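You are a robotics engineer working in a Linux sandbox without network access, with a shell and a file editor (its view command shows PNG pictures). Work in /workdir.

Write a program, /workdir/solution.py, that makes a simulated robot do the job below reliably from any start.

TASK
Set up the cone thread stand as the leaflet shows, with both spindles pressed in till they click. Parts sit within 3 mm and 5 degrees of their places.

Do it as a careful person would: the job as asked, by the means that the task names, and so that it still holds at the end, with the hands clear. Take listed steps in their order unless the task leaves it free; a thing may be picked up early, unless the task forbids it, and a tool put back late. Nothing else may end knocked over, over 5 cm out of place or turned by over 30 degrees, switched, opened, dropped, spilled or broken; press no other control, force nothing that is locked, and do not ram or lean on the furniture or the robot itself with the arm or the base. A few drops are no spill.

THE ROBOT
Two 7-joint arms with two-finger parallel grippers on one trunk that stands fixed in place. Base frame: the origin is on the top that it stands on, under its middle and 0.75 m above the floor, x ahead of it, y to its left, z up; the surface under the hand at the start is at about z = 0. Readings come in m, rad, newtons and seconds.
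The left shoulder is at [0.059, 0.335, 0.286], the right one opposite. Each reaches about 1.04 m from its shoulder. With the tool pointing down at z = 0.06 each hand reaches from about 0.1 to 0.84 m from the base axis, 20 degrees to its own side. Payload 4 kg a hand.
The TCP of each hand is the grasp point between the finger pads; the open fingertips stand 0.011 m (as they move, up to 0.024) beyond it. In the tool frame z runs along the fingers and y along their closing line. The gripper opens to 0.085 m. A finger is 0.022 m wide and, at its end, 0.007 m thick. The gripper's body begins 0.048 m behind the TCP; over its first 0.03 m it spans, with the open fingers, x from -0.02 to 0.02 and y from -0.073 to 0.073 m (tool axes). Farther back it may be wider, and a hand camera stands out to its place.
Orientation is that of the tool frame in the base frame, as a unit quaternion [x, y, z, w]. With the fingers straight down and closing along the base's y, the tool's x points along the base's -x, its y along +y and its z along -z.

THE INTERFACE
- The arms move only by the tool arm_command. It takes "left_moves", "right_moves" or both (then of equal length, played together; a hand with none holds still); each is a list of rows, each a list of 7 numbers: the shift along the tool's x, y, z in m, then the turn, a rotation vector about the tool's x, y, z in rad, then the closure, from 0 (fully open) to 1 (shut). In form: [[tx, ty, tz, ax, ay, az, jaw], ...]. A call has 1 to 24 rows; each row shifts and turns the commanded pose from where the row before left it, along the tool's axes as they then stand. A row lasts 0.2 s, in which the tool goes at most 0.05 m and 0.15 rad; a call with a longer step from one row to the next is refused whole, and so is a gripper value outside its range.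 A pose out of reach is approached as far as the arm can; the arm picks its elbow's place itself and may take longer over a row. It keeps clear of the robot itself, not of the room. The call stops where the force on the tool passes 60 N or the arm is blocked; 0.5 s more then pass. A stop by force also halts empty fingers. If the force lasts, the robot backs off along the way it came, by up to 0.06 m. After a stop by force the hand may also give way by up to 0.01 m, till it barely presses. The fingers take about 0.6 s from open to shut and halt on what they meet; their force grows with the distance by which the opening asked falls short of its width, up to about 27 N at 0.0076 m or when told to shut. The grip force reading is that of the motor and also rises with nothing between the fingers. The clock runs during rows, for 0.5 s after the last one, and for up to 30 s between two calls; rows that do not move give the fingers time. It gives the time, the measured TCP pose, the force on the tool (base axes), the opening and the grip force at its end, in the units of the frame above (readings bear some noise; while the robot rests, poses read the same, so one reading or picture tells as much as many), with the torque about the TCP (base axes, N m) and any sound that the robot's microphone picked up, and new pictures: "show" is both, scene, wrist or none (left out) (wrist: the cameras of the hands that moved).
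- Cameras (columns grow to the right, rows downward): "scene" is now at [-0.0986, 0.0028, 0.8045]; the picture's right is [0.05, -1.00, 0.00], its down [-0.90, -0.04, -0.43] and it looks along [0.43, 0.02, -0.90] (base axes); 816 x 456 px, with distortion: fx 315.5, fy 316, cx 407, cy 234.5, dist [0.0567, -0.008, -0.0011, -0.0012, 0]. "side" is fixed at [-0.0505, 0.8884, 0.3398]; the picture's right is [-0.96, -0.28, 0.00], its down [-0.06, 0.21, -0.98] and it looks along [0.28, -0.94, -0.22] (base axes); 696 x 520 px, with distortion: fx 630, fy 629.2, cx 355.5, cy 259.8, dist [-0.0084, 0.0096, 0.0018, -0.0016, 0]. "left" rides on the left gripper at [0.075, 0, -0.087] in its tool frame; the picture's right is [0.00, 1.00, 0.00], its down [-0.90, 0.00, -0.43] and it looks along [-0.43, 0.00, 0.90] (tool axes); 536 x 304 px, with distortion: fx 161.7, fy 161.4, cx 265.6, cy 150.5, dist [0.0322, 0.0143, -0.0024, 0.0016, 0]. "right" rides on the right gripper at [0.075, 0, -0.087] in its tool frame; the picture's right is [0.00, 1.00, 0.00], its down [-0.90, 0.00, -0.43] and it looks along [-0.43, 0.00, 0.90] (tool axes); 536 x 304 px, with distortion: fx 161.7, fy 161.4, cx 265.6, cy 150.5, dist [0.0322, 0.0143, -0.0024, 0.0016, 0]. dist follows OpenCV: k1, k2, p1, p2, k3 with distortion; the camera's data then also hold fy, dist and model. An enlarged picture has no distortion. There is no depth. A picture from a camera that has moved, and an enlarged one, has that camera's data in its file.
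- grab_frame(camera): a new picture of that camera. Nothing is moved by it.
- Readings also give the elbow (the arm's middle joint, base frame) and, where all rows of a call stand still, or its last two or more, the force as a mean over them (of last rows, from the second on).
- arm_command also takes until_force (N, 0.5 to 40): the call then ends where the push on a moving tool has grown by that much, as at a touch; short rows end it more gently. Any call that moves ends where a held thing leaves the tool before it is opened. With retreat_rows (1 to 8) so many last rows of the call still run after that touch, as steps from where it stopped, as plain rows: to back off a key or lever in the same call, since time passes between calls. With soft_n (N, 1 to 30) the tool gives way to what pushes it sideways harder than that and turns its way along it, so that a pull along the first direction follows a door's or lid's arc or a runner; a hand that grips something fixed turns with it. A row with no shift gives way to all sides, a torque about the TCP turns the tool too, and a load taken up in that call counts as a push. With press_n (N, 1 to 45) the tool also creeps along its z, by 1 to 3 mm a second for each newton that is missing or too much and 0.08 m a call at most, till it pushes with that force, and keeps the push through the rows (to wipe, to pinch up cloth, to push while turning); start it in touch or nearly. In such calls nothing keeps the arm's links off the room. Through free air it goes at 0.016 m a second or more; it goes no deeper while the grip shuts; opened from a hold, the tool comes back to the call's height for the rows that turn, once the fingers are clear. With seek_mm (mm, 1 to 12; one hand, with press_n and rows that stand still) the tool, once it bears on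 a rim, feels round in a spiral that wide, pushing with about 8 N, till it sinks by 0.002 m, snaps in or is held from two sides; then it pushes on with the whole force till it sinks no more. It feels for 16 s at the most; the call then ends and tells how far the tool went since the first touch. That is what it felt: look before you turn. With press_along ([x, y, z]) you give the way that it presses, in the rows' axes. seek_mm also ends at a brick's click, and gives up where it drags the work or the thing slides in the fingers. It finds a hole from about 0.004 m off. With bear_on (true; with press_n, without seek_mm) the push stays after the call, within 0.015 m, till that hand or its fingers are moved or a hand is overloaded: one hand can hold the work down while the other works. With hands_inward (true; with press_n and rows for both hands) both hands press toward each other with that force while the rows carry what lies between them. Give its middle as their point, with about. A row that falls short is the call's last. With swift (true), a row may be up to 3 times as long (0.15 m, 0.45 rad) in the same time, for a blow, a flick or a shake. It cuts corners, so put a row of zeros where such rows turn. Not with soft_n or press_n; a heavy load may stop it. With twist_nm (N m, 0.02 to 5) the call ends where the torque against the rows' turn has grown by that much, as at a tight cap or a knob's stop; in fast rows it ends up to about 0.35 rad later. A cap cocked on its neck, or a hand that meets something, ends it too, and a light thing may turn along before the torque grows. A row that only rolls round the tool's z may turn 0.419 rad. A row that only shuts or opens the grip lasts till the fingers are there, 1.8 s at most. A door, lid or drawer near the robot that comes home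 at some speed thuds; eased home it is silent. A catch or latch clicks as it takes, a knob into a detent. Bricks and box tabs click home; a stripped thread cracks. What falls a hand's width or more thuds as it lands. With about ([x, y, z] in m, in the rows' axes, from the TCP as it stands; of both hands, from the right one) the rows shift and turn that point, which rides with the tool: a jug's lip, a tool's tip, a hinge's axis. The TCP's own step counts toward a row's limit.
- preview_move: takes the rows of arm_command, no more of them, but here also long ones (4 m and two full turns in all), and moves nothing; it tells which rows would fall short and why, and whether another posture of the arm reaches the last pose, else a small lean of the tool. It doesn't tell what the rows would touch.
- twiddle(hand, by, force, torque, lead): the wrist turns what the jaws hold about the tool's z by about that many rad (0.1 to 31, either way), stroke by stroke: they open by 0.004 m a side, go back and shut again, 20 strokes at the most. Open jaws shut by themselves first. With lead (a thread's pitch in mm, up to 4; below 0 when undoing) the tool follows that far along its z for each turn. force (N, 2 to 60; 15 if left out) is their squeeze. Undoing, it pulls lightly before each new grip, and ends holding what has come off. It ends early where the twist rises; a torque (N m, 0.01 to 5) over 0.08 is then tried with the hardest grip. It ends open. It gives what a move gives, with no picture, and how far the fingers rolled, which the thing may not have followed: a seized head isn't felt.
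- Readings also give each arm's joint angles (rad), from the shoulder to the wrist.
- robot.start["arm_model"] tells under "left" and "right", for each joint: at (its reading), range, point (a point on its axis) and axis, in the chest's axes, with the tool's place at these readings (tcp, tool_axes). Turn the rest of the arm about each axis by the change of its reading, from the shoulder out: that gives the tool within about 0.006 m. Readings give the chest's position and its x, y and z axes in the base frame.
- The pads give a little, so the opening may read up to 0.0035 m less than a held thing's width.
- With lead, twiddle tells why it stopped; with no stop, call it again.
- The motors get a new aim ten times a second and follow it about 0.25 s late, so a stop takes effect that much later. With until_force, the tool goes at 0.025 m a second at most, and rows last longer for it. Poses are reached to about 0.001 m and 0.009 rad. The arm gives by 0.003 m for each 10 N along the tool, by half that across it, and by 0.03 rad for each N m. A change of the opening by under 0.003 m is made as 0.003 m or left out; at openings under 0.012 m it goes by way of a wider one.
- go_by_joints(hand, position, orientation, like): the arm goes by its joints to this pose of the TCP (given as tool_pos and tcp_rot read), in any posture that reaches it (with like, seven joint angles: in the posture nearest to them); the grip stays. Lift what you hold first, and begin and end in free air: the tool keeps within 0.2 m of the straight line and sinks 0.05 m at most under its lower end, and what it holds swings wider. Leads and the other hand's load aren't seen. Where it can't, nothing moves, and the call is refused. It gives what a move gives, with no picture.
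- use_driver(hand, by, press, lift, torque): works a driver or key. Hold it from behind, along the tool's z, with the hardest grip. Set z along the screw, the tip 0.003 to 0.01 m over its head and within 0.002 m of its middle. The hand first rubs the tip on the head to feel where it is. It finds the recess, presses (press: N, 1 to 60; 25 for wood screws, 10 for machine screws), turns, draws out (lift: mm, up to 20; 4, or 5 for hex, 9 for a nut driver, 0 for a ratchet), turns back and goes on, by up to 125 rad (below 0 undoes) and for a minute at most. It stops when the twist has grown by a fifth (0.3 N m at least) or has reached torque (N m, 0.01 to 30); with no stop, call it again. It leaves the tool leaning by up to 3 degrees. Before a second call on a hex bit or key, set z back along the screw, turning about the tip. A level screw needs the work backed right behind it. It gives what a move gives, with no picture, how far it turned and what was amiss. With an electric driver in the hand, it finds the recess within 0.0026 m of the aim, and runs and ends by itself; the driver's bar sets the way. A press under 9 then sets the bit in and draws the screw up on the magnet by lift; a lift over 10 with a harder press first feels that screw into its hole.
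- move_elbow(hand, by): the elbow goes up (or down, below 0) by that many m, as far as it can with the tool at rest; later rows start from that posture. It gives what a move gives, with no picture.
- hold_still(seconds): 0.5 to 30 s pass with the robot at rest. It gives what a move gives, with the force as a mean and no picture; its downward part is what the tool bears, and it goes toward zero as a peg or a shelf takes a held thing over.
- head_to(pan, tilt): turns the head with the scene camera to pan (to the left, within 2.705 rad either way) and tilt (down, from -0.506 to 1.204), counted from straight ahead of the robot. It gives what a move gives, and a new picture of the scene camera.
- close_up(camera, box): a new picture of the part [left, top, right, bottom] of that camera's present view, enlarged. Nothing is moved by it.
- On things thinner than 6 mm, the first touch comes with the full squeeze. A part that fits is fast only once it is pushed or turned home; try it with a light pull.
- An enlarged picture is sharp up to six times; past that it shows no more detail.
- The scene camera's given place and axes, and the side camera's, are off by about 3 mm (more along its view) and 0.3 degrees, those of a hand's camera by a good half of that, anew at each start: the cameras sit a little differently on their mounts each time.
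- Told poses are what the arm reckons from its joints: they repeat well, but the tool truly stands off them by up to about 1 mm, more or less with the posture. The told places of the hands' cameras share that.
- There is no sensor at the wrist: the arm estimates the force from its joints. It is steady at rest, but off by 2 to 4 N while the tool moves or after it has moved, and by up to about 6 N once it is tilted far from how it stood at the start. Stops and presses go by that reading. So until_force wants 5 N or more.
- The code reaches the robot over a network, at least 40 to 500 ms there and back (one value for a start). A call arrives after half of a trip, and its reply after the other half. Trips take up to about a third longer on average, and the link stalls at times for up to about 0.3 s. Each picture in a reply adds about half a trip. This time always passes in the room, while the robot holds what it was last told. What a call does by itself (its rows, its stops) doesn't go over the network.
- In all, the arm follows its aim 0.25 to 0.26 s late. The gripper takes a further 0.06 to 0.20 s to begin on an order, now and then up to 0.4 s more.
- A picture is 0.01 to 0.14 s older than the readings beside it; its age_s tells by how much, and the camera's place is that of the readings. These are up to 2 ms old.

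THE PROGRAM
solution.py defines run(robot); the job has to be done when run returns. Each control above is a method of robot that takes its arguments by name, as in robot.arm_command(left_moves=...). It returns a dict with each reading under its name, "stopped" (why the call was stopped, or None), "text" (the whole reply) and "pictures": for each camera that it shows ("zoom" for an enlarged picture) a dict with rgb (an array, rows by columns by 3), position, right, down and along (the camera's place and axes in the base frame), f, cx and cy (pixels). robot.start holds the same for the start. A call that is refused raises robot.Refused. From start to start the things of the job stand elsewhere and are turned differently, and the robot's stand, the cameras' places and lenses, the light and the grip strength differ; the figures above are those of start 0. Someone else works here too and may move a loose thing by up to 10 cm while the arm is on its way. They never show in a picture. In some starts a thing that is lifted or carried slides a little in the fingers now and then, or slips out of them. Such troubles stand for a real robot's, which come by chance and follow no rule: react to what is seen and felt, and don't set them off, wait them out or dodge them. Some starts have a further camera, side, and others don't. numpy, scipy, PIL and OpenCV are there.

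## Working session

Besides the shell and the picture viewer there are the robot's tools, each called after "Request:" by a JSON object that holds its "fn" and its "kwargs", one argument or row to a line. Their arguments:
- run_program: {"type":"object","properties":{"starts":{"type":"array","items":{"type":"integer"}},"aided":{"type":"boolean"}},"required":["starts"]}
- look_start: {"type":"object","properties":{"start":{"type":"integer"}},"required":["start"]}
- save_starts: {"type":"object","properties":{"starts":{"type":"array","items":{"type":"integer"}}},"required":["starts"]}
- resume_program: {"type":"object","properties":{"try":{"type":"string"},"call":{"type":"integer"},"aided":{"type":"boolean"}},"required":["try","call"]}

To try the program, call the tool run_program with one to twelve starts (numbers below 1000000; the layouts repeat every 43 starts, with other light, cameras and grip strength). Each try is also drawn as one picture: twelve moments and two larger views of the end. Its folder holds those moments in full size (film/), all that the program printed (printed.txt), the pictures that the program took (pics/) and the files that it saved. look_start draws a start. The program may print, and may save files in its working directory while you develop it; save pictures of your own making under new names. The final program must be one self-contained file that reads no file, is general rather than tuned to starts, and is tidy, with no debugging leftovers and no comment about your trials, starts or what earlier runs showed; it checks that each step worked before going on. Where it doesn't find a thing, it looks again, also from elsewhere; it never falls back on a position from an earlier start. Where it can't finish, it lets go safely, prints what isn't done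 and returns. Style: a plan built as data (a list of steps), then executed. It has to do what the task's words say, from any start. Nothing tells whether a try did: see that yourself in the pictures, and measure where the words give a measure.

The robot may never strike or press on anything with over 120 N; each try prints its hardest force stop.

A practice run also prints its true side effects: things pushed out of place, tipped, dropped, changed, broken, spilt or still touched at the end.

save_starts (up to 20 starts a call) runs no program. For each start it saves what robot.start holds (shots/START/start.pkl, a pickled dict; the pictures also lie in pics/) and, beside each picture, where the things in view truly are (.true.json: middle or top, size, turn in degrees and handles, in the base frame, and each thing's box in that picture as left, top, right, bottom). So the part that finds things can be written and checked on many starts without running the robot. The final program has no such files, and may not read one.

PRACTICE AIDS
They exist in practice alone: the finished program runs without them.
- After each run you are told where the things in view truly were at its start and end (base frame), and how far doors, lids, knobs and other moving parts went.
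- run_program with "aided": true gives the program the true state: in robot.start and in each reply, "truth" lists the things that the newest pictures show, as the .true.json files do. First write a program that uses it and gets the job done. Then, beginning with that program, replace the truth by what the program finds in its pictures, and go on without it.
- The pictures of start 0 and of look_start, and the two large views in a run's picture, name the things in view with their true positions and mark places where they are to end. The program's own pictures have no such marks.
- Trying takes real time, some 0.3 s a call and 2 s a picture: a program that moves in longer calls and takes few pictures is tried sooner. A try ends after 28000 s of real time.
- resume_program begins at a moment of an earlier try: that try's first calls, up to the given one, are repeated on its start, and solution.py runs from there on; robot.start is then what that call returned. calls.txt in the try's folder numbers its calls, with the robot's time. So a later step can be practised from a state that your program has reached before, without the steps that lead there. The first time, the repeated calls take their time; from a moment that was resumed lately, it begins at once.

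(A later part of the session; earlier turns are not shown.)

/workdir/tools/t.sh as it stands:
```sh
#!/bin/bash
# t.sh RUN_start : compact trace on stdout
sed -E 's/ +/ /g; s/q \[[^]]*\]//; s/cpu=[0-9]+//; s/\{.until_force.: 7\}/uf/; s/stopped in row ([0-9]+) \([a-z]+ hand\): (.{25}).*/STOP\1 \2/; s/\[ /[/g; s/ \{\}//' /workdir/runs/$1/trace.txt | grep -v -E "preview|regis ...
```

Request:
{"fn": "run_program", "kwargs": {
  "starts": [3,22,26,4,11,14],
  "aided": true
}}

```text
start 3: the program ran to its end; ended at 465 s after 423 calls; force stops 0; side effects: none; picture: runs/018_start3/film.png
truly, at the start (base frame, m): thread stand base middle [0.31, 0.007, 0.017], turned 6.0 degrees; cone holder middle [0.314, 0.279, 0.027], turned -117.0 degrees; thread cone middle [0.234, -0.365, 0.043], turned 46.0 degrees; cone holder middle [0.324, 0.19, 0.027], turned -100.0 degrees; thread cone middle [0.268, -0.159, 0.051], turned -159.0 degrees; guide mast middle [0.363, -0.239, 0.121], turned -91.0 degrees; spindle middle [0.376, 0.307, 0.051], turned -90.0 degrees; spindle middle [0.377, 0.257, 0.051], turned -90.0 degrees; thread stand leaflet middle [0.576, -0.079, 0.133], turned -88.0 degrees; thread cone board middle [0.303, -0.238, 0.017], turned -91.0 degrees; spindle board middle [0.322, 0.257, 0.012], turned -90.0 degrees
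truly, at the end (base frame, m): 
press the left spindle into the base: INJECTED drop of spindle
done: press the left spindle into the base
done: press the right spindle into the base
done: slide a holder onto the left spindle
done: slide a holder onto the right spindle
done: set the red cone on the left holder
done: set the blue cone on the right holder
stand the mast in its socket, eyes over the cones: INJECTED drop of mast
stand the mast in its socket, eyes over the cones: the mast is not home
done: stand the mast in its socket, eyes over the cones

start 22: the program ran to its end; ended at 604 s after 399 calls; force stops 0; side effects: none; picture: runs/018_start22/film.png
truly, at the start (base frame, m): thread stand base middle [0.251, 0.006, 0.017], turned -10.0 degrees; cone holder middle [0.242, 0.327, 0.023], turned 80.0 degrees; thread cone middle [0.19, -0.337, 0.043], turned -168.0 degrees; cone holder middle [0.28, 0.15, 0.027], turned -141.0 degrees; thread cone middle [0.299, -0.196, 0.051], turned 39.0 degrees; guide mast middle [0.379, -0.274, 0.121], turned -94.0 degrees; spindle middle [0.35, 0.278, 0.051], turned -90.0 degrees; spindle middle [0.35, 0.228, 0.051], turned -90.0 degrees; thread stand leaflet middle [0.547, 0.055, 0.133], turned -92.0 degrees; thread cone board middle [0.319, -0.27, 0.017], turned -94.0 degrees; spindle board middle [0.295, 0.228, 0.012], turned -90.0 degrees; doll quilt middle [0.434, 0.464, 0.021], its own corners [[0.407, 0.5, 0.001], [0.343, 0.368, 0.013], [0.494, 0.375, 0.001], [0.448, 0.553, 0.005]], 28% lying open
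truly, at the end (base frame, m): thread stand base middle [0.251, 0.006, 0.017], turned -11.0 degrees; cone holder middle [0.308, -0.004, 0.039], turned 71.0 degrees; thread cone middle [0.193, 0.017, 0.067], turned 179.0 degrees; cone holder middle [0.193, 0.018, 0.039], turned -94.0 degrees; thread cone middle [0.31, -0.004, 0.067], turned -1.0 degrees; guide mast middle [0.251, 0.007, 0.12], turned 169.0 degrees; spindle middle [0.194, 0.017, 0.05], turned -65.0 degrees; spindle middle [0.308, -0.004, 0.05], turned 174.0 degrees; doll quilt middle [0.434, 0.464, 0.021], its own corners [[0.407, 0.5, 0.001], [0.343, 0.368, 0.013], [0.494, 0.375, 0.001], [0.448, 0.553, 0.005]], 28% lying open; thread cone board middle [0.319, -0.27, 0.017], turned -94.0 degrees; spindle board middle [0.295, 0.228, 0.012], turned -90.0 degrees
press the left spindle into the base: INJECTED drop of spindle
done: press the left spindle into the base
done: press the right spindle into the base
done: slide a holder onto the left spindle
done: slide a holder onto the right spindle
done: set the red cone on the left holder
done: set the blue cone on the right holder
stand the mast in its socket, eyes over the cones: INJECTED drop of mast
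stand the mast in its socket, eyes over the cones: the mast had to be moved first
done: stand the mast in its socket, eyes over the cones

start 26: the program ran to its end; ended at 581 s after 429 calls; force stops 0; side effects: none; picture: runs/018_start26/film.png
truly, at the start (base frame, m): thread stand base middle [0.25, -0.025, 0.017], turned 176.0 degrees; cone holder middle [0.254, 0.329, 0.024], turned 20.0 degrees; thread cone middle [0.23, -0.31, 0.051], turned 149.0 degrees; cone holder middle [0.405, 0.188, 0.023], turned 49.0 degrees; thread cone middle [0.284, -0.193, 0.051], turned -115.0 degrees; guide mast middle [0.36, -0.243, 0.121], turned -91.0 degrees; spindle middle [0.36, 0.278, 0.051], turned -96.0 degrees; spindle middle [0.355, 0.229, 0.051], turned -96.0 degrees; thread stand leaflet middle [0.584, 0.004, 0.133], turned -90.0 degrees; thread cone board middle [0.3, -0.242, 0.017], turned -91.0 degrees; spindle board middle [0.3, 0.234, 0.012], turned -96.0 degrees
truly, at the end (base frame, m): thread stand base middle [0.25, -0.025, 0.017], turned 176.0 degrees; cone holder middle [0.193, -0.022, 0.039], turned 0.0 degrees; thread cone middle [0.308, -0.028, 0.067], turned 161.0 degrees; cone holder middle [0.308, -0.028, 0.039], turned -147.0 degrees; thread cone middle [0.193, -0.021, 0.067], turned -29.0 degrees; guide mast middle [0.338, -0.103, 0.049], turned -112.0 degrees; spindle middle [0.192, -0.021, 0.05], turned -19.0 degrees; spindle middle [0.308, -0.029, 0.05], turned -76.0 degrees; doll quilt middle [0.434, 0.464, 0.021], its own corners [[0.407, 0.5, 0.001], [0.343, 0.368, 0.013], [0.494, 0.375, 0.001], [0.448, 0.553, 0.005]], 28% lying open; thread cone board middle [0.3, -0.242, 0.017], turned -91.0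 degrees; spindle board middle [0.3, 0.234, 0.012], turned -96.0 degrees
press the left spindle into the base: INJECTED drop of spindle
done: press the left spindle into the base
done: press the right spindle into the base
done: slide a holder onto the left spindle
done: slide a holder onto the right spindle
done: set the red cone on the left holder
set the blue cone on the right holder: the blue cone is not where it was
done: set the blue cone on the right holder
stand the mast in its socket, eyes over the cones: INJECTED drop of mast
stand the mast in its socket, eyes over the cones: no way to move the mast
stand the mast in its socket, eyes over the cones: no way to move the mast
stand the mast in its socket, eyes over the cones: no way to move the mast
stand the mast in its socket, eyes over the cones: no way to move the mast
stand the mast in its socket, eyes over the cones: no way to move the mast
stand the mast in its socket, eyes over the cones: no way to move the mast
stand the mast in its socket, eyes over the cones: no way to move the mast
stand the mast in its socket, eyes over the cones: no way to move the mast
stand the mast in its socket, eyes over the cones: no way to move the mast
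not done: stand the mast in its socket, eyes over the cones

start 4: the program ran to its end; ended at 572 s after 414 calls; force stops 0; side effects: none; picture: runs/018_start4/film.png
truly, at the start (base frame, m): thread stand base middle [0.254, -0.026, 0.017], turned 147.0 degrees; cone holder middle [0.413, 0.2, 0.024], turned 8.0 degrees; thread cone middle [0.199, -0.273, 0.051], turned -3.0 degrees; cone holder middle [0.252, 0.136, 0.024], turned -13.0 degrees; thread cone middle [0.261, -0.165, 0.051], turned -6.0 degrees; guide mast middle [0.351, -0.241, 0.121], turned -88.0 degrees; spindle middle [0.337, 0.301, 0.051], turned -76.0 degrees; spindle middle [0.349, 0.252, 0.051], turned -76.0 degrees; thread stand leaflet middle [0.554, -0.052, 0.133], turned -89.0 degrees; thread cone board middle [0.291, -0.243, 0.017], turned -88.0 degrees; spindle board middle [0.295, 0.239, 0.012], turned -76.0 degrees; doll quilt middle [0.434, 0.464, 0.021], its own corners [[0.407, 0.5, 0.001], [0.343, 0.368, 0.013], [0.494, 0.375, 0.001], [0.448, 0.553, 0.005]], 28% lying open
truly, at the end (base frame, m): thread stand base middle [0.254, -0.026, 0.017], turned 147.0 degrees; cone holder middle [0.206, 0.006, 0.039], turned 172.0 degrees; thread cone middle [0.302, -0.057, 0.067], turned 40.0 degrees; cone holder middle [0.303, -0.058, 0.039], turned 62.0 degrees; thread cone middle [0.206, 0.005, 0.067], turned 96.0 degrees; guide mast middle [0.188, 0.107, 0.017], turned 44.0 degrees; spindle middle [0.303, -0.058, 0.05], turned -108.0 degrees; spindle middle [0.206, 0.006, 0.05], turned -138.0 degrees; doll quilt middle [0.434, 0.464, 0.021], its own corners [[0.407, 0.5, 0.001], [0.343, 0.368, 0.013], [0.494, 0.375, 0.001], [0.448, 0.553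, 0.005]], 28% lying open; spindle board middle [0.296, 0.24, 0.012], turned -76.0 degrees; thread cone board middle [0.291, -0.243, 0.017], turned -88.0 degrees
press the left spindle into the base: INJECTED drop of spindle
done: press the left spindle into the base
done: press the right spindle into the base
done: slide a holder onto the left spindle
done: slide a holder onto the right spindle
done: set the red cone on the left holder
done: set the blue cone on the right holder
stand the mast in its socket, eyes over the cones: INJECTED drop of mast
stand the mast in its socket, eyes over the cones: the mast is not home
stand the mast in its socket, eyes over the cones: no way to move the mast
stand the mast in its socket, eyes over the cones: no way to carry the mast to its place
stand the mast in its socket, eyes over the cones: no way to carry the mast to its place
stand the mast in its socket, eyes over the cones: no way to carry the mast to its place
stand the mast in its socket, eyes over the cones: no way to carry the mast to its place
stand the mast in its socket, eyes over the cones: no way to carry the mast to its place
stand the mast in its socket, eyes over the cones: no way to carry the mast to its place
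stand the mast in its socket, eyes over the cones: no way to carry the mast to its place
not done: stand the mast in its socket, eyes over the cones

start 11: the program ran to its end; ended at 521 s after 421 calls; force stops 0; side effects: none; picture: runs/018_start11/film.png
truly, at the start (base frame, m): thread stand base middle [0.183, -0.18, 0.017], turned 104.0 degrees; cone holder middle [0.222, 0.054, 0.027], turned 61.0 degrees; thread cone middle [0.185, -0.483, 0.051], turned 10.0 degrees; cone holder middle [0.3, -0.011, 0.027], turned 63.0 degrees; thread cone middle [0.277, -0.411, 0.051], turned 115.0 degrees; guide mast middle [0.334, -0.439, 0.121], turned -87.0 degrees; spindle middle [0.31, 0.085, 0.051], turned -90.0 degrees; spindle middle [0.31, 0.035, 0.051], turned -90.0 degrees; thread stand leaflet middle [0.521, -0.252, 0.133], turned -95.0 degrees; thread cone board middle [0.274, -0.442, 0.017], turned -87.0 degrees; spindle board middle [0.255, 0.035, 0.012], turned -90.0 degrees; doll quilt middle [0.384, 0.264, 0.021], its own corners [[0.357, 0.3, 0.001], [0.293, 0.168, 0.013], [0.444, 0.176, 0.001], [0.398, 0.353, 0.005]], 28% lying open
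truly, at the end (base frame, m): 
press the left spindle into the base: INJECTED drop of spindle
done: press the left spindle into the base
press the right spindle into the base: the spindle slipped out of the fingers
done: press the right spindle into the base
done: slide a holder onto the left spindle
done: slide a holder onto the right spindle
done: set the red cone on the left holder
done: set the blue cone on the right holder
stand the mast in its socket, eyes over the cones: INJECTED drop of mast
done: stand the mast in its socket, eyes over the cones

start 14: the program ran to its end; ended at 496 s after 584 calls; force stops 0; side effects: none; picture: runs/018_start14/film.png
truly, at the start (base frame, m): thread stand base middle [0.327, -0.001, 0.017], turned 49.0 degrees; cone holder middle [0.307, 0.319, 0.027], turned -24.0 degrees; thread cone middle [0.255, -0.408, 0.023], turned 151.0 degrees; cone holder middle [0.279, 0.165, 0.024], turned 164.0 degrees; thread cone middle [0.296, -0.19, 0.051], turned -146.0 degrees; guide mast middle [0.365, -0.245, 0.121], turned -90.0 degrees; spindle middle [0.361, 0.302, 0.051], turned -94.0 degrees; spindle middle [0.357, 0.252, 0.051], turned -94.0 degrees; thread stand leaflet middle [0.556, 0.032, 0.133], turned -94.0 degrees; spindle board middle [0.303, 0.255, 0.012], turned -94.0 degrees; thread cone board middle [0.305, -0.245, 0.017], turned -90.0 degrees; doll quilt middle [0.434, 0.464, 0.021], its own corners [[0.407, 0.5, 0.001], [0.343, 0.368, 0.013], [0.494, 0.375, 0.001], [0.448, 0.553, 0.005]], 28% lying open
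truly, at the end (base frame, m): thread stand base middle [0.327, -0.001, 0.017], turned 49.0 degrees; cone holder middle [0.307, 0.319, 0.027], turned -24.0 degrees; thread cone middle [0.255, -0.408, 0.023], turned 151.0 degrees; cone holder middle [0.279, 0.165, 0.024], turned 164.0 degrees; thread cone middle [0.296, -0.19, 0.051], turned -146.0 degrees; guide mast middle [0.365, -0.245, 0.121], turned -90.0 degrees; spindle middle [0.458, 0.082, 0.004], turned -5.0 degrees; spindle middle [0.289, -0.045, 0.05], turned -146.0 degrees; doll quilt middle [0.434, 0.464, 0.021], its own corners [[0.407, 0.5, 0.001], [0.343, 0.368, 0.013], [0.494, 0.375, 0.001], [0.448, 0.553, 0.005]], 28% lying open; spindle board middle [0.303, 0.255, 0.012], turned -94.0 degrees; thread cone board middle [0.305, -0.245, 0.017], turned -90.0 degrees
press the left spindle into the base: INJECTED drop of spindle
done: press the left spindle into the base
press the right spindle into the base: no way to move the spindle
press the right spindle into the base: can't find the spindle
press the right spindle into the base: can't find the spindle
press the right spindle into the base: no way to move the spindle
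press the right spindle into the base: no way to move the spindle
press the right spindle into the base: no way to move the spindle
press the right spindle into the base: can't find the spindle
press the right spindle into the base: can't find the spindle
press the right spindle into the base: no way to move the spindle
press the right spindle into the base: no way to move the spindle
not done: press the right spindle into the base
not done: slide a holder onto the left spindle
not done: slide a holder onto the right spindle
not done: set the red cone on the left holder
not done: set the blue cone on the right holder
not done: stand the mast in its socket, eyes over the cones
```

View /workdir/runs/018_start3/film.png

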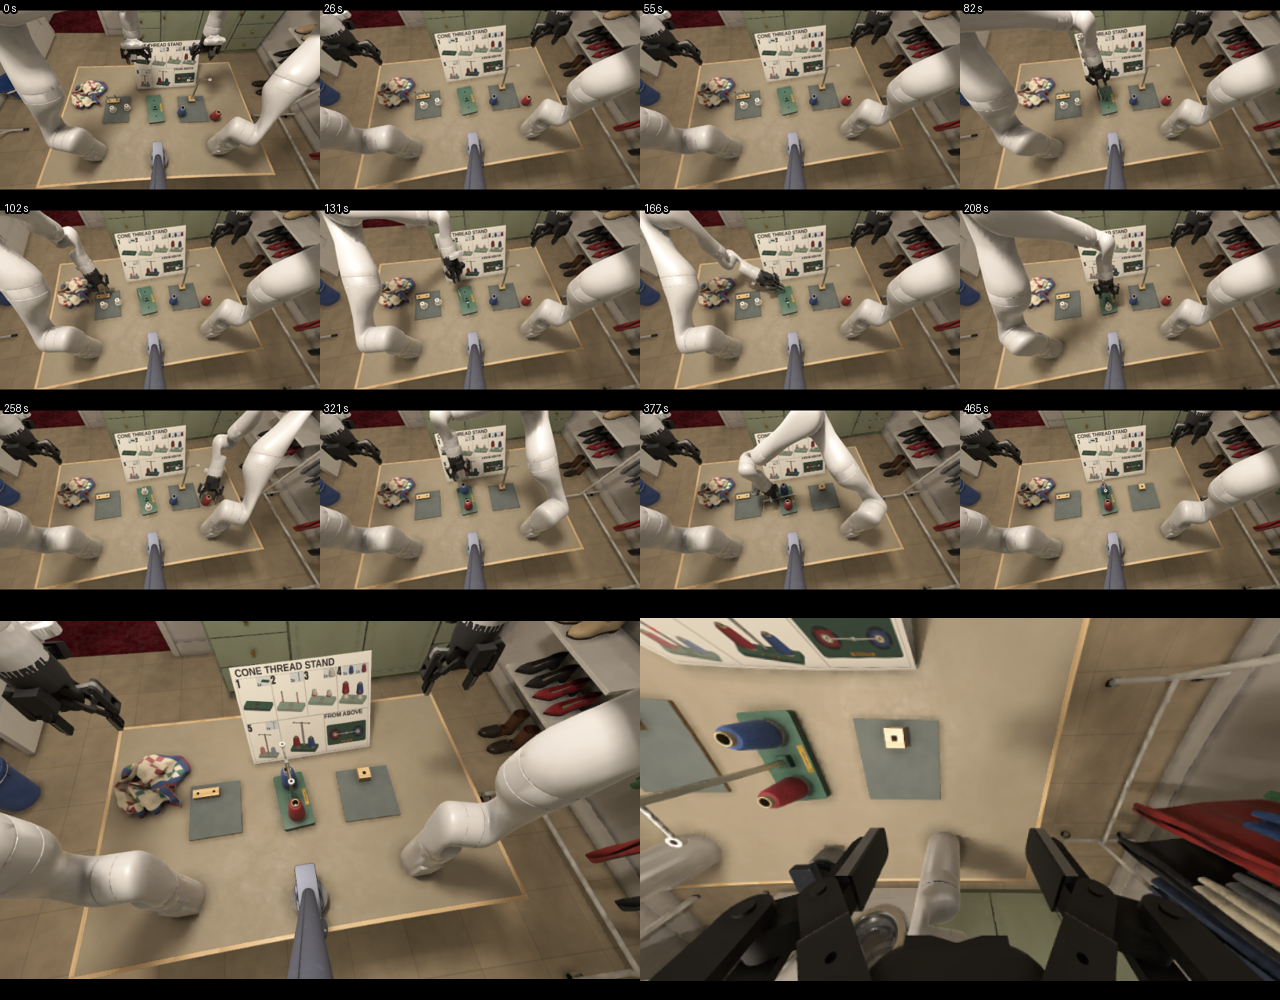

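```bash
cd /workdir; for s in 3 4; do tools/t.sh 018_start$s | awk '/INJECTED drop of mast/{f=1} f' | grep -E " spot mast|grasp|align|down|seated|STOP|go_by|cones:" | cut -c1-170 | head -32; echo; done; tools/t.sh 018_start3 | tail -4 | cut -c1-200; tail -n 30 /tmp/kin_*.txt | cut -c1-230
```

```text
stand the mast in its socket, eyes over the cones: INJECTED drop of mast
 spot mast True [0.325 0.071 0.02 ] 103 [([0.323, 0.054, 0.032], 103)]
#345 t=375  right 14 uf [0.3238, 0.0744, 0.0418] F [-0.3, -1.4, 0.9] w 0.0256  STOP14 the force on the tool cha
 grasp right mast tilt 89 pinch cost 9.4
 align mast [1.04 4.11 -13.89] 0.98 [0.69 0.69] [0.95 0.44 0.42]
#359 t=398  right 4 uf [0.3107, -0.0074, 0.1652] F [5.2, -3.6, -2.9] w 0.01  STOP4 the force on the tool cha
 touched while aligning
 align mast [0.82 -0.54 -1.62] 0.18 [0.67 0.65] [0.91 0.43 0.41]
 down False [0.3 0.2 -16.9] 18.8 False
 down False [0.3 0.2 -29.2] 6.5 False
#368 t=407  right 9 uf [0.3122, -0.0071, 0.1385] F [4.3, -1.1, -3.5] w 0.01  STOP4 the force on the tool cha
 down True [0.6 0.2 -29.1] 6.6 False
 seated [-0.04 0.22 5.49] 0.2 [0.84 0.68 0.65]
stand the mast in its socket, eyes over the cones: the mast is not home
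 grasp left mast tilt 15 cost 0.7
 align mast [1.7 -0.2 -13.95] 0.56 [0.61 0.73 0.76] [0.26 0.25 0.29]
 align mast [0.4 -0.89 1.32] 0.22 [0.72 0.76 0.82] [0.27 0.25 0.28]
 down False [-0.3 0.2 -11.9] 18.0 False
 down False [0.1 0. -24.9] 5.0 False
#415 t=456  left 8 uf [0.3122, 0.0077, 0.222] F [0.5, 0.2, 2.4] w 0.01  STOP7 the force on the tool cha
 down True [0.2 0.2 -29.6] 0.3 False
 seated [-0.51 0.24 0.41] 0.2 [0.73 0.66 0.73]

stand the mast in its socket, eyes over the cones: INJECTED drop of mast
 spot mast True [0.373 -0.179 0.038] 86 [([0.371, -0.171, 0.02], 84)]
 grasp right mast tilt 59 cost 11.1
 align mast [0.48 -2.78 -5.74] 7.33 [0.56 0.64] [0.96 0.45 0.4 ]
 align mast [0.1 -0.8 1.2] 1.18 [0.54 0.55] [0.81 0.4 0.38]
 down False [-0.3 0.3 -11.5] 19.0 False
#372 t=495  right 3 {'until_force': 10} [0.2622, -0.0398, 0.1794] F [0.4, 0.8, 1.3] w 0.01  STOP3 the force on the tool cha
 down True [-0.9 0.9 -19.7] 10.8 False
#373 t=497  right 12 uf [0.2632, -0.0401, 0.1793] F [-0.9, 1.7, 1.9] w 0.01  STOP3 the force on the tool cha
 down True [-0.5 0.9 -19.7] 10.8 False
 seated [-0.26 -0.24 3.67] 0.8 [0.23 0.17 0.15]
stand the mast in its socket, eyes over the cones: the mast is not home
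 spot mast True [0.176 0.12 0.014] 95 [([0.189, 0.107, 0.017], 95)]
 grasp right mast tilt 89 pinch cost 6.1
stand the mast in its socket, eyes over the cones: no way to move the mast
stand the mast in its socket, eyes over the cones: no way to carry the mast to its place
stand the mast in its socket, eyes over the cones: no way to carry the mast to its place
stand the mast in its socket, eyes over the cones: no way to carry the mast to its place
stand the mast in its socket, eyes over the cones: no way to carry the mast to its place
stand the mast in its socket, eyes over the cones: no way to carry the mast to its place
stand the mast in its socket, eyes over the cones: no way to carry the mast to its place
stand the mast in its socket, eyes over the cones: no way to carry the mast to its place
#408 t=560  right 15 uf [0.1754, 0.12, 0.0275] F [1.2, 3.4, 3.0] w 0.01  STOP10 the force on the tool cha

 seated [-0.51 0.24 0.41] 0.2 [0.73 0.66 0.73]
done: stand the mast in its socket, eyes over the cones
#422 t=464  left 15 [0.3496, 0.3697, 0.371] F [-0.6, 1.2, 1.6] w 0.03  
#423 t=465  left 1 [0.3496, 0.3692, 0.3708] F [0.4, 1.4, 0.7] w 0.0852  
==> /tmp/kin_drop_holder.txt <==

==> /tmp/kin_drop_spindle.txt <==
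1/0 drop:spindle cpu 13 rows 646 gap -5.3 spindle board@take.close_in.feel.go | >spindle [0.31 0.24] lean 89; slipped
8/0 drop:spindle cpu 16 rows 802 gap 6.2 spindle board@put_down.let_go.back_off.go | >spindle [0.37 0.11] lean 89; slipped; the red cone had to be moved first
9/0 drop:spindle cpu 11 rows 616 gap -4.3 spindle board@take.close_in.feel.go | >spindle [0.36 0.19] lean 89; slipped
10/0 drop:spindle cpu 12 rows 753 gap -4.2 spindle board@take.close_in.feel.go | >spindle [0.28 0.2 ] lean 89; slipped
11/0 drop:spindle cpu 11 rows 750 gap -4.2 spindle board@take.close_in.feel.go | >spindle [0.26 0.01] lean 89; slipped
12/0 drop:spindle cpu 11 rows 752 gap -5.1 base@take.close_in.feel.go | >spindle [ 0.2  -0.24] lean 89; slipped
13/0 drop:spindle cpu 10 rows 669 gap -4.2 spindle board@take.close_in.feel.go | >spindle [0.33 0.13] lean 89; slipped
15/0 drop:spindle cpu 15 rows 771 gap -2.8 base@take.close_in.feel.go | >spindle [ 0.27 -0.09] lean 89; slipped
16/0 drop:spindle cpu 28 rows 1011 gap -3.4 spindle board@take.close_in.feel.go | >spindle [ 0.27 -0.05] lean 89; slipped; the blue cone had to be moved first
17/0 drop:spindle cpu 11 rows 824 gap -5.3 spindle board@take.close_in.feel.go | >spindle [0.36 0.08] lean 89; slipped
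20/0 drop:spindle cpu 32 rows 190 gap 10.7 spindle@insert.let_go.back_off.go | >spindle [0.32 0.45] lean 89; slipped; no way to move the spindle*10; FAIL*6
21/0 drop:spindle cpu 11 rows 736 gap -4.2 spindle board@take.close_in.feel.go | >spindle [0.26 0.2 ] lean 89; slipped
23/0 drop:spindle cpu 11 rows 747 gap -4.3 spindle board@take.close_in.feel.go | >spindle [0.28 0.01] lean 89; slipped
25/0 drop:spindle cpu 38 rows 203 gap 10.7 spindle@insert.let_go.back_off.go | >spindle [0.2  0.04] lean 89; slipped; no way to move the spindle*10; FAIL*6
26/0 drop:spindle cpu 11 rows 710 gap -1.1 spindle board@take.close_in.feel.go | >spindle [0.41 0.26] lean 89; slipped
27/0 drop:spindle cpu 16 rows 859 gap -4.2 spindle board@take.close_in.feel.go | >spindle [ 0.35 -0.05] lean 89; slipped; the blue cone had to be moved first
29/0 drop:spindle cpu 13 rows 767 gap -4.3 spindle board@take.close_in.feel.go | >spindle [0.34 0.19] lean 89; slipped
30/0 drop:spindle cpu 15 rows 849 gap 7.0 base@attempt.insert.lower.go | >spindle [ 0.31 -0.07] lean 89; slipped; the blue cone had to be moved first
32/0 drop:spindle cpu 21 rows 934 gap 7.0 base@attempt.insert.lower.go | >spindle [ 0.39 -0.02] lean 89; slipped; the red cone had to be moved first; the blue cone had to be moved first
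35/0 drop:spindle cpu 18 rows 763 gap 7.0 base@attempt.insert.lower.go | >spindle [0.44 0.04] lean 89; slipped; the red cone had to be moved first
36/0 drop:spindle cpu 95 rows 676 gap -4.2 spindle board@take.close_in.feel.go | >spindle [0.35 0.34] lean 89; slipped; no way for the left hand to its station*11; FAIL
41/0 drop:spindle cpu 16 rows 764 gap -5.8 leaflet@take.close_in.feel.go | >spindle [0.44 0.28] lean 89; slipped
42/0 drop:spindle cpu 23 rows 826 gap 7.0 base@attempt.insert.lower.go | >spindle [0.27 0.08] lean 89; slipped; the red cone had to be moved first
ok 40 of 43

==> /tmp/kin_plain.txt <==
8/0 plain cpu 19 rows 671 gap 7.0 base@attempt.insert.lower.go | the red cone had to be moved first
16/0 plain cpu 30 rows 825 gap 3.6 self@attempt.insert.bring.travel | the blue cone had to be moved first
27/0 plain cpu 16 rows 749 gap 6.7 mast@fetch.set_aside.take.travel | the blue cone had to be moved first
30/0 plain cpu 13 rows 736 gap 7.0 base@attempt.insert.lower.go | the blue cone had to be moved first
32/0 plain cpu 21 rows 873 gap 7.0 base@attempt.insert.lower.go | the red cone had to be moved first; the blue cone had to be moved first
35/0 plain cpu 17 rows 673 gap 7.0 base@attempt.insert.lower.go | the red cone had to be moved first
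42/0 plain cpu 17 rows 753 gap 7.0 base@attempt.insert.lower.go | the red cone had to be moved first
ok 43 of 43
```

```bash
cd /workdir && ls && wc -l src/* && cat build.sh && tail -5 /tmp/kin_drop_holder.txt /tmp/kin_drop_red_cone.txt /tmp/kin_move_blue_cone.txt /tmp/kin_move_holder.txt; ps aux | grep kin.py | head
```

```text
__pycache__
build.sh
exp1.py
exp2.py
exp3.py
exp4.py
exp_lib.py
pics
runs
shots
solution.py
src
start0
tools
   89 src/a_geometry.py
  109 src/b_shapes.py
  276 src/c_vision.py
   82 src/d_chain.py
  186 src/e_kit.py
  177 src/f_rig.py
  234 src/g_bench.py
  298 src/h_planner.py
  369 src/i_job.py
 1820 total
#!/bin/bash
# build.sh [dev] [extra tail] -> solution.py
cd /workdir
if [ "$1" = dev ]; then cat src/*.py tools/tail_dev.py $2 > solution.py; else cat src/*.py | grep -v '# DEV$' > solution.py; fi
python3 -m py_compile solution.py && wc -l solution.py
agent     6536  0.0  0.0   4320  2628 ?        S    09:28   0:00 grep kin.pytail: option used in invalid context -- 5
```

```bash
cd /workdir && cat src/i_job.py
```

```text
# ---------------------------------------------------------------- the job

@dataclass
class Step:
    """One step of the leaflet: a part, and its seat in mm along the base (label in front) and over the table."""
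    text: str
    kind: Kind
    along: float
    height: float

    @property
    def seat(self):
        return frame(MM * np.array([self.along, 0, self.height]))


PLAN = [
    Step("press the left spindle into the base", SPINDLE, -HOLE, 7.5),
    Step("press the right spindle into the base", SPINDLE, HOLE, 7.5),
    Step("slide a holder onto the left spindle", HOLDER, -HOLE, 20.5),
    Step("slide a holder onto the right spindle", HOLDER, HOLE, 20.5),
    Step("set the red cone on the left holder", RED_CONE, -HOLE, 24.5),
    Step("set the blue cone on the right holder", BLUE_CONE, HOLE, 24.5),
    Step("stand the mast in its socket, eyes over the cones", MAST, 0, 8),
]
TRIES = 10
ASIDES = 0.8 * MM * np.array([(0, 0, 0), (0, 0, 0), (1, 0, 0), (0, 1, 0), (-1, 0, 0), (0, -1, 0)])


class Job:
    """Carries out the steps of the plan."""

    def __init__(self, robot):
        self.rig = Rig(robot)
        self.bench = Bench(self.rig)
        self.planner = Planner(self.rig, self.bench)

    # moving about

    def travel(self, arm, target, onward=()):
        path = self.planner.route(arm, target, onward)
        if path:
            self.rig.play(arm, path)
        return bool(path)

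    def park(self, arm, index=0):
        station = self.planner.station(arm, index)
        if apart(arm.pose, station)[0] > 0.02 and not self.travel(arm, station):
            posture = self.planner.posture(arm, station[None])[0][0]
            self.rig.play(arm, self.planner.way_out(arm, posture))
            self.rig.swing(arm, posture)
        if not arm.part and arm.asked < WIDE_OPEN:
            self.rig.set_fingers(arm, WIDE_OPEN)

    def park_both(self, index=0):
        for arm in sorted(self.rig.arms, key=lambda arm: arm.pose[2, 3]):
            self.park(arm, index)

    def rise(self, arm, height):
        self.rig.go(arm, shifted(arm.pose, height * UP), 0.012)

    def back_off(self, arm):
        self.rig.go(arm, arm.pose @ STANDOFF, 0.02)

    def trim(self, arm, point, aim):
        """Make up for what the arm stays off: bring a point, given in the tool's axes, to its aim.
        Tells whether something was touched."""
        for _ in range(4):
            off = aim - carry(arm.pose, point)
            if np.linalg.norm(off * [1, 1, 0.6]) < 0.45 * MM:
                break
            if self.rig.feel(arm, shifted(arm.pose, 0.65 * off), 0.003):
                return True
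        return False

    # finding things

    def survey(self):
        for arm in self.rig.arms:
            self.rig.go(arm, at_height(arm.pose, max(arm.pose[2, 3], 0.33)))
        self.park_both()
        for arm in self.rig.arms:
            self.rig.calibrate(arm)
        self.rig.turn_head(-0.15, 1.12)
        wide = self.rig.look(self.rig.scene, [[0.45, -0.5, 0], [0.45, 0.45, 0], [0.7, 0, 0.3]])
        self.bench.spot(self.bench.leaflet, [wide])
        self.find(self.bench.parts)

    def find(self, parts):
        """Look for those parts that aren't known: round where they were last, then from one station after another."""
        for part in parts:
            if part.seen and not part.known:
                self.find_near(part, part.middle()[:3, 3] * [1, 1, 0])
        for index in range(len(STATIONS)):
            lost = [part for part in parts if not part.known]
            if lost:
                self.park_both(index)
                views = self.bench.overview()
                for part in lost:
                    self.bench.spot(part, views)

    def find_near(self, part, point):
        self.park_both()
        if self.bench.spot(part, self.bench.around(point)):
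            return
        arm = max(self.rig.arms, key=lambda arm: (not arm.part, arm.side * point[1]))
        if self.travel(arm, frame((max(point[0], 0.25) + 0.05, point[1], 0.26)) @ DOWN):
            self.bench.spot(part, self.bench.around(point))

    # handling parts

    def take(self, part, grasps):
        """Pick a part up by the first grasp that can be reached; gives the arm that holds it, or None."""
        for grasp in grasps[:8]:
            arm, target = grasp.arm, grasp.aim(grasp.start)
            self.park(self.rig.other(arm))
            if abs(arm.asked - grasp.grip.opening) > 3:
                self.rig.set_fingers(arm, grasp.grip.opening)
            if self.travel(arm, target @ STANDOFF, line(target @ STANDOFF, target, 0.015)):
                part.pose = grasp.start
                self.close_in(arm, part, grasp)
                self.grip(arm, part, grasp)
                self.rise(arm, LIFT)
                return arm
        return None

    def close_in(self, arm, part, grasp):
        """Bring the open fingers round a part in stages, looking at it before each."""
        cameras = self.bench.cameras_with(arm, part.middle()[:3, 3], 1)
        try:
            for count, slack, back in ((2, 3, 0.04), (1, 2, 0)):
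                self.bench.follow(part, cameras[:count], slack)
                target = grasp.aim(part.pose)
                self.rig.go(arm, target @ frame(carry(inverse(target), arm.pose[:3, 3]) * UP))
                touched = self.rig.feel(arm, target @ frame(-back * UP), 0.005)
                if touched and apart(arm.pose, target)[0] > 5 * MM * grasp.grip.pinch:
                    raise Trouble(f"the hand met something on its way to the {part.name}")
            self.bench.follow(part, cameras[:1], 2)
        except Trouble:
            self.back_off(arm)
            raise
        off = (grasp.aim(part.pose) - arm.pose)[:3, 3] * [1, 1, 0]
        if np.linalg.norm(off) > 0.7 * MM:
            self.rig.feel(arm, shifted(arm.pose, off), 0.003)
        if grasp.grip.pinch and self.rig.feel(arm, shifted(arm.pose, -2 * grasp.grip.poise), 0.001):
            self.trim(arm, 0 * UP, arm.pose[:3, 3] + 1.3 * MM * UP)

    def grip(self, arm, part, grasp):
        width = grasp.grip.width
        self.rig.set_fingers(arm, width - 14)
        if abs(arm.opening - width) > 2 + 0.15 * width:
            opening = arm.opening
            self.let_go(arm, grasp.grip.opening)
            raise Trouble(f"the fingers closed to {opening:.0f} mm on the {part.name}")
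        arm.part, arm.hold, arm.gripped = part, grasp.hold(inverse(arm.pose) @ part.pose), arm.opening

    def let_go(self, arm, opening):
        arm.part = None
        self.rig.set_fingers(arm, opening)
        self.back_off(arm)

    def bring(self, arm, goals, rise):
        """Carry the held part to some way over one of the goals; gives that goal, or None."""
        self.park(self.rig.other(arm))
        for goal in self.planner.placings(arm, goals, rise)[:8]:
            tool = goal @ inverse(arm.hold)
            above = shifted(tool, rise * UP)
            if self.travel(arm, above, line(above, tool, 0.02) + line(tool, tool @ STANDOFF, 0.04)):
                return goal
        return None

    def put_down(self, arm, choices=()):
        """Set the held part down at one of some choices of places, else on any free table; tells whether it did."""
        part = arm.part
        for places in itertools.chain(choices, (self.planner.spare_places(part, stance) for stance in part.kind.stances)):
            if self.bring(arm, places, LIFT) is not None:
                self.rig.feel(arm, shifted(arm.pose, -0.045 * UP), 0.002)
                self.let_go(arm, arm.gripped + RELEASE)
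                return True
        return False

    def set_aside(self, part, goal):
        """Move a part to where it is out of the way and, if it has a goal, easy to take there."""
        for aim, stance in itertools.product([None] if goal is None else [goal, None], part.kind.stances):
            places = self.planner.spare_places(part, stance, aim)
            arm = self.take(part, self.planner.grasps(part, places))
            if arm:
                return self.put_down(arm, [places])
        return False

    def fetch(self, parts, goal):
        """Take whichever of the parts is easiest to bring to a goal, having made room for that if need be."""
        blocker = self.planner.on_seat(parts[0], goal)
        goals, rise = parts[0].kind.turned(goal), parts[0].kind.rise(goal)
        if blocker is None or blocker in parts:
            choices = [(part, self.planner.grasps(part, goals, rise)) for part in ([blocker] if blocker else parts)]
            for part, grasps in sorted(choices, key=lambda choice: choice[1][0].cost if choice[1] else np.inf):
                arm = self.take(part, grasps)
                if arm:
                    return arm
            part, grasps = choices[0]
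            helpful = (other for other in self.planner.loose(part) if self.planner.grasps(part, goals, rise, other))
            blocker = part if grasps else next(helpful, part)
        if self.set_aside(blocker, goal if blocker in parts else None):
            raise Trouble(f"the {blocker.name} had to be moved first")
        blocker.known = any(arm.part is blocker for arm in self.rig.arms)
        raise Trouble(f"no way to move the {blocker.name}")

    # putting parts onto the stand

    def insert(self, arm, seat):
        """Put the held part onto its seat; where it lands on the rim, measure anew and aim a little aside."""
        part, base = arm.part, self.bench.base
        mouth = MM * part.kind.mouth
        goal = self.bring(arm, part.kind.turned(base.pose @ seat), part.kind.rise(seat))
        if goal is None:
            self.put_down(arm)
            raise Trouble(f"no way to carry the {part.name} to its place")
        seat = inverse(base.pose) @ goal
        self.bench.follow(base, self.bench.cameras_with(arm, base.pose[:3, 3], 1), 3)
        goal = base.pose @ seat
        if self.rig.feel(arm, at_height(goal, mouth + 0.014) @ inverse(arm.hold), 0.005):
            self.rise(arm, 0.01)
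        for aside in ASIDES:
            self.align(arm, shifted(at_height(goal, mouth + 0.003), aside))
            if self.lower(arm, mouth, goal[2, 3]):
                return self.let_go(arm, arm.gripped + RELEASE)
        raise Trouble(f"the {part.name} did not go in")

    def align(self, arm, hover):
        """Bring the held part to a pose just over its seat, measuring it against the base."""
        part = arm.part
        for _ in range(4):
            match = self.bench.gauge(part, arm, Play((2, 0.8, 2.5), (1, 3, 1), arm.pose))
            if match.quality > FAINT:
                arm.hold, part.pose = inverse(arm.pose) @ match.pose, match.pose
            if part.kind.round:
                hover = hover @ spun(yaw_of(inverse(hover) @ part.pose))
            distance, angle = apart(hover, part.pose)
            print("  align", part.name, np.round(1000 * (hover - part.pose)[:3, 3], 2), np.round(angle / DEG, 2), np.round(match.agreed, 2), np.round(match.spread[:3] * 1000, 2))  # DEV
            astray = distance > 1.5 * MM or angle > 0.7 * DEG
            if astray and self.rig.feel(arm, hover @ inverse(arm.hold), 0.004) or self.trim(arm, arm.hold[:3, 3], hover[:3, 3]):
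                self.rise(arm, 0.004)
                hover = at_height(hover, part.pose[2, 3])
                print("  touched while aligning")  # DEV
            elif distance < 2 * MM and angle < 1.5 * DEG:
                break

    def lower(self, arm, mouth, height):
        """Feed the held part in at the mouth of its seat and down to where it sits; tells whether it went in."""
        part, inside = arm.part, mouth - 0.008

        def down_to(level, stride, force=TOUCH):
            touched = self.rig.feel(arm, shifted(arm.pose, (level - part.pose[2, 3]) * UP), stride, force)
            print("  down", touched, np.round(1000 * (part.pose[:3, 3] - start), 1), round(1000 * (part.pose[2, 3] - height), 1), self.rig.clicked)  # DEV
            return touched

        start = part.pose[:3, 3].copy()  # DEV
        if down_to(inside, 0.0015) and not self.rig.clicked:
            if part.kind.round:
                self.rig.seek(arm)
                print("  sought", np.round(1000 * (part.pose[:3, 3] - start), 1))  # DEV
            if part.pose[2, 3] > mouth - 0.005:
                self.rise(arm, 0.006)
                return False
        if part.pose[2, 3] > height + 0.008:
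            down_to(height + 0.005, 0.005, TOUCH + 3)
        down_to(height - 0.006, 0.0015)
        if part.kind.clicks and not self.rig.clicked:
            down_to(height - 0.006, 0.0015, 25)
        if part.pose[2, 3] < inside or self.rig.clicked:
            return True
        self.rise(arm, 0.016)
        return False

    def press(self, part, goal):
        """Press a spindle home with shut fingertips."""
        tools = part.kind.turned(goal) @ Grip(2 * part.kind.centre, 0, 0, ()).pose(0)
        choices = [(cost, arm, tool) for arm in self.rig.arms
                   for cost, tool in zip(self.planner.rate(arm, tools, 0, self.bench.known(part), LIFT), tools) if cost < np.inf]
        for _, arm, tool in sorted(choices, key=lambda choice: choice[0] + apart(choice[1].pose, choice[2])[0])[:12]:
            self.park(self.rig.other(arm))
            self.rig.set_fingers(arm, 0)
            above = shifted(tool, 0.03 * UP)
            if self.travel(arm, above, line(above, shifted(tool, 0.002 * UP), 0.01)):
                self.bench.follow(self.bench.base, self.bench.cameras_with(arm, goal[:3, 3], 1), 2)
                self.rig.feel(arm, shifted(tool, 0.006 * UP), 0.005)
                self.rig.feel(arm, shifted(tool, -0.02 * UP), 0.002, 40)
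                print("  fingertips", self.rig.clicked)  # DEV
                self.back_off(arm)
                return arm
        raise Trouble(f"no way to press on the {part.name}")

    def measure(self, part, arm, seat):
        """Look where a part that should be on its seat is."""
        part.pose = self.bench.base.pose @ seat
        match = self.bench.gauge(part, arm, Play((1, 1, 3), (1, 1, 1), part.pose))
        print("  seated", np.round(1000 * (inverse(part.pose) @ match.pose)[:3, 3], 2), round(lean_of(match.pose) / DEG, 1), np.round(match.agreed, 2))  # DEV
        part.pose, part.known = match.pose, match.quality > FAINT

    def sits(self, part, seat):
        """Whether a part is within 3 mm and 5 degrees of a seat; one that clicks may still stand on its catch."""
        off = inverse(self.bench.base.pose @ seat) @ part.pose
        askew = 0 if part.kind.round else abs(np.sin(yaw_of(off)))
        return (part.known and np.linalg.norm(off[:2, 3]) < 3 * MM and max(lean_of(off), askew) < 5 * DEG
                and abs(off[2, 3]) < (10 if part.kind.clicks else 3) * MM)

    # the steps

    def attempt(self, step):
        base = self.bench.base
        parts = [part for part in self.bench.parts if part.kind is step.kind and part.seat is None]
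        for part in parts:
            part.homes = [home for home in part.homes if home[0] is not base] + [(base, step.seat)] * part.seen
        self.find([base, *parts])
        if not base.known or not any(part.known for part in parts):
            raise Trouble(f"can't find the {parts[0].name if base.known else base.name}")
        arm = next((arm for arm in self.rig.arms if arm.part), None)
        if arm and arm.part not in parts and not self.put_down(arm):
            raise Trouble(f"no place to put down the {arm.part.name}")
        part = next((part for part in parts if self.sits(part, step.seat)), None)
        if part is None or arm and arm.part:
            arm = arm if arm and arm.part else self.fetch([part for part in parts if part.known], base.pose @ step.seat)
            part = arm.part
            self.insert(arm, step.seat)
            self.measure(part, arm, step.seat)
        if part.kind.clicks and not self.rig.clicked and self.sits(part, step.seat):
            self.press(part, base.pose @ step.seat)
        if not (self.rig.clicked if part.kind.clicks else self.sits(part, step.seat)):
            raise Trouble(f"the {part.name} is not home")
        part.seat, part.known = step.seat, True
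        self.bench.put(base, base.pose)

    def do(self, step):
        """Try a step till it has worked; tells whether it did."""
        self.rig.clicked = False
        for _ in range(TRIES):
            try:
                self.attempt(step)
                return True
            except Trouble as trouble:
                print(f"{step.text}: {trouble}")
        return False

    def withdraw(self):
        """Put down whatever is held and take the hands clear."""
        for arm in self.rig.arms:
            try:
                if arm.part and not self.put_down(arm):
                    self.rig.feel(arm, at_height(arm.pose, 0), 0.004)
                    self.let_go(arm, arm.gripped + RELEASE)
                self.park(arm)
            except Trouble as trouble:
                print(trouble)


def run(robot):
    job = Job(robot)
    steps = list(PLAN)
    try:
        job.survey()
        while steps and job.do(steps[0]):
            print("done:", steps.pop(0).text)
    except Trouble as trouble:
        print(trouble)
    job.withdraw()
    for step in steps:
        print("not done:", step.text)
```

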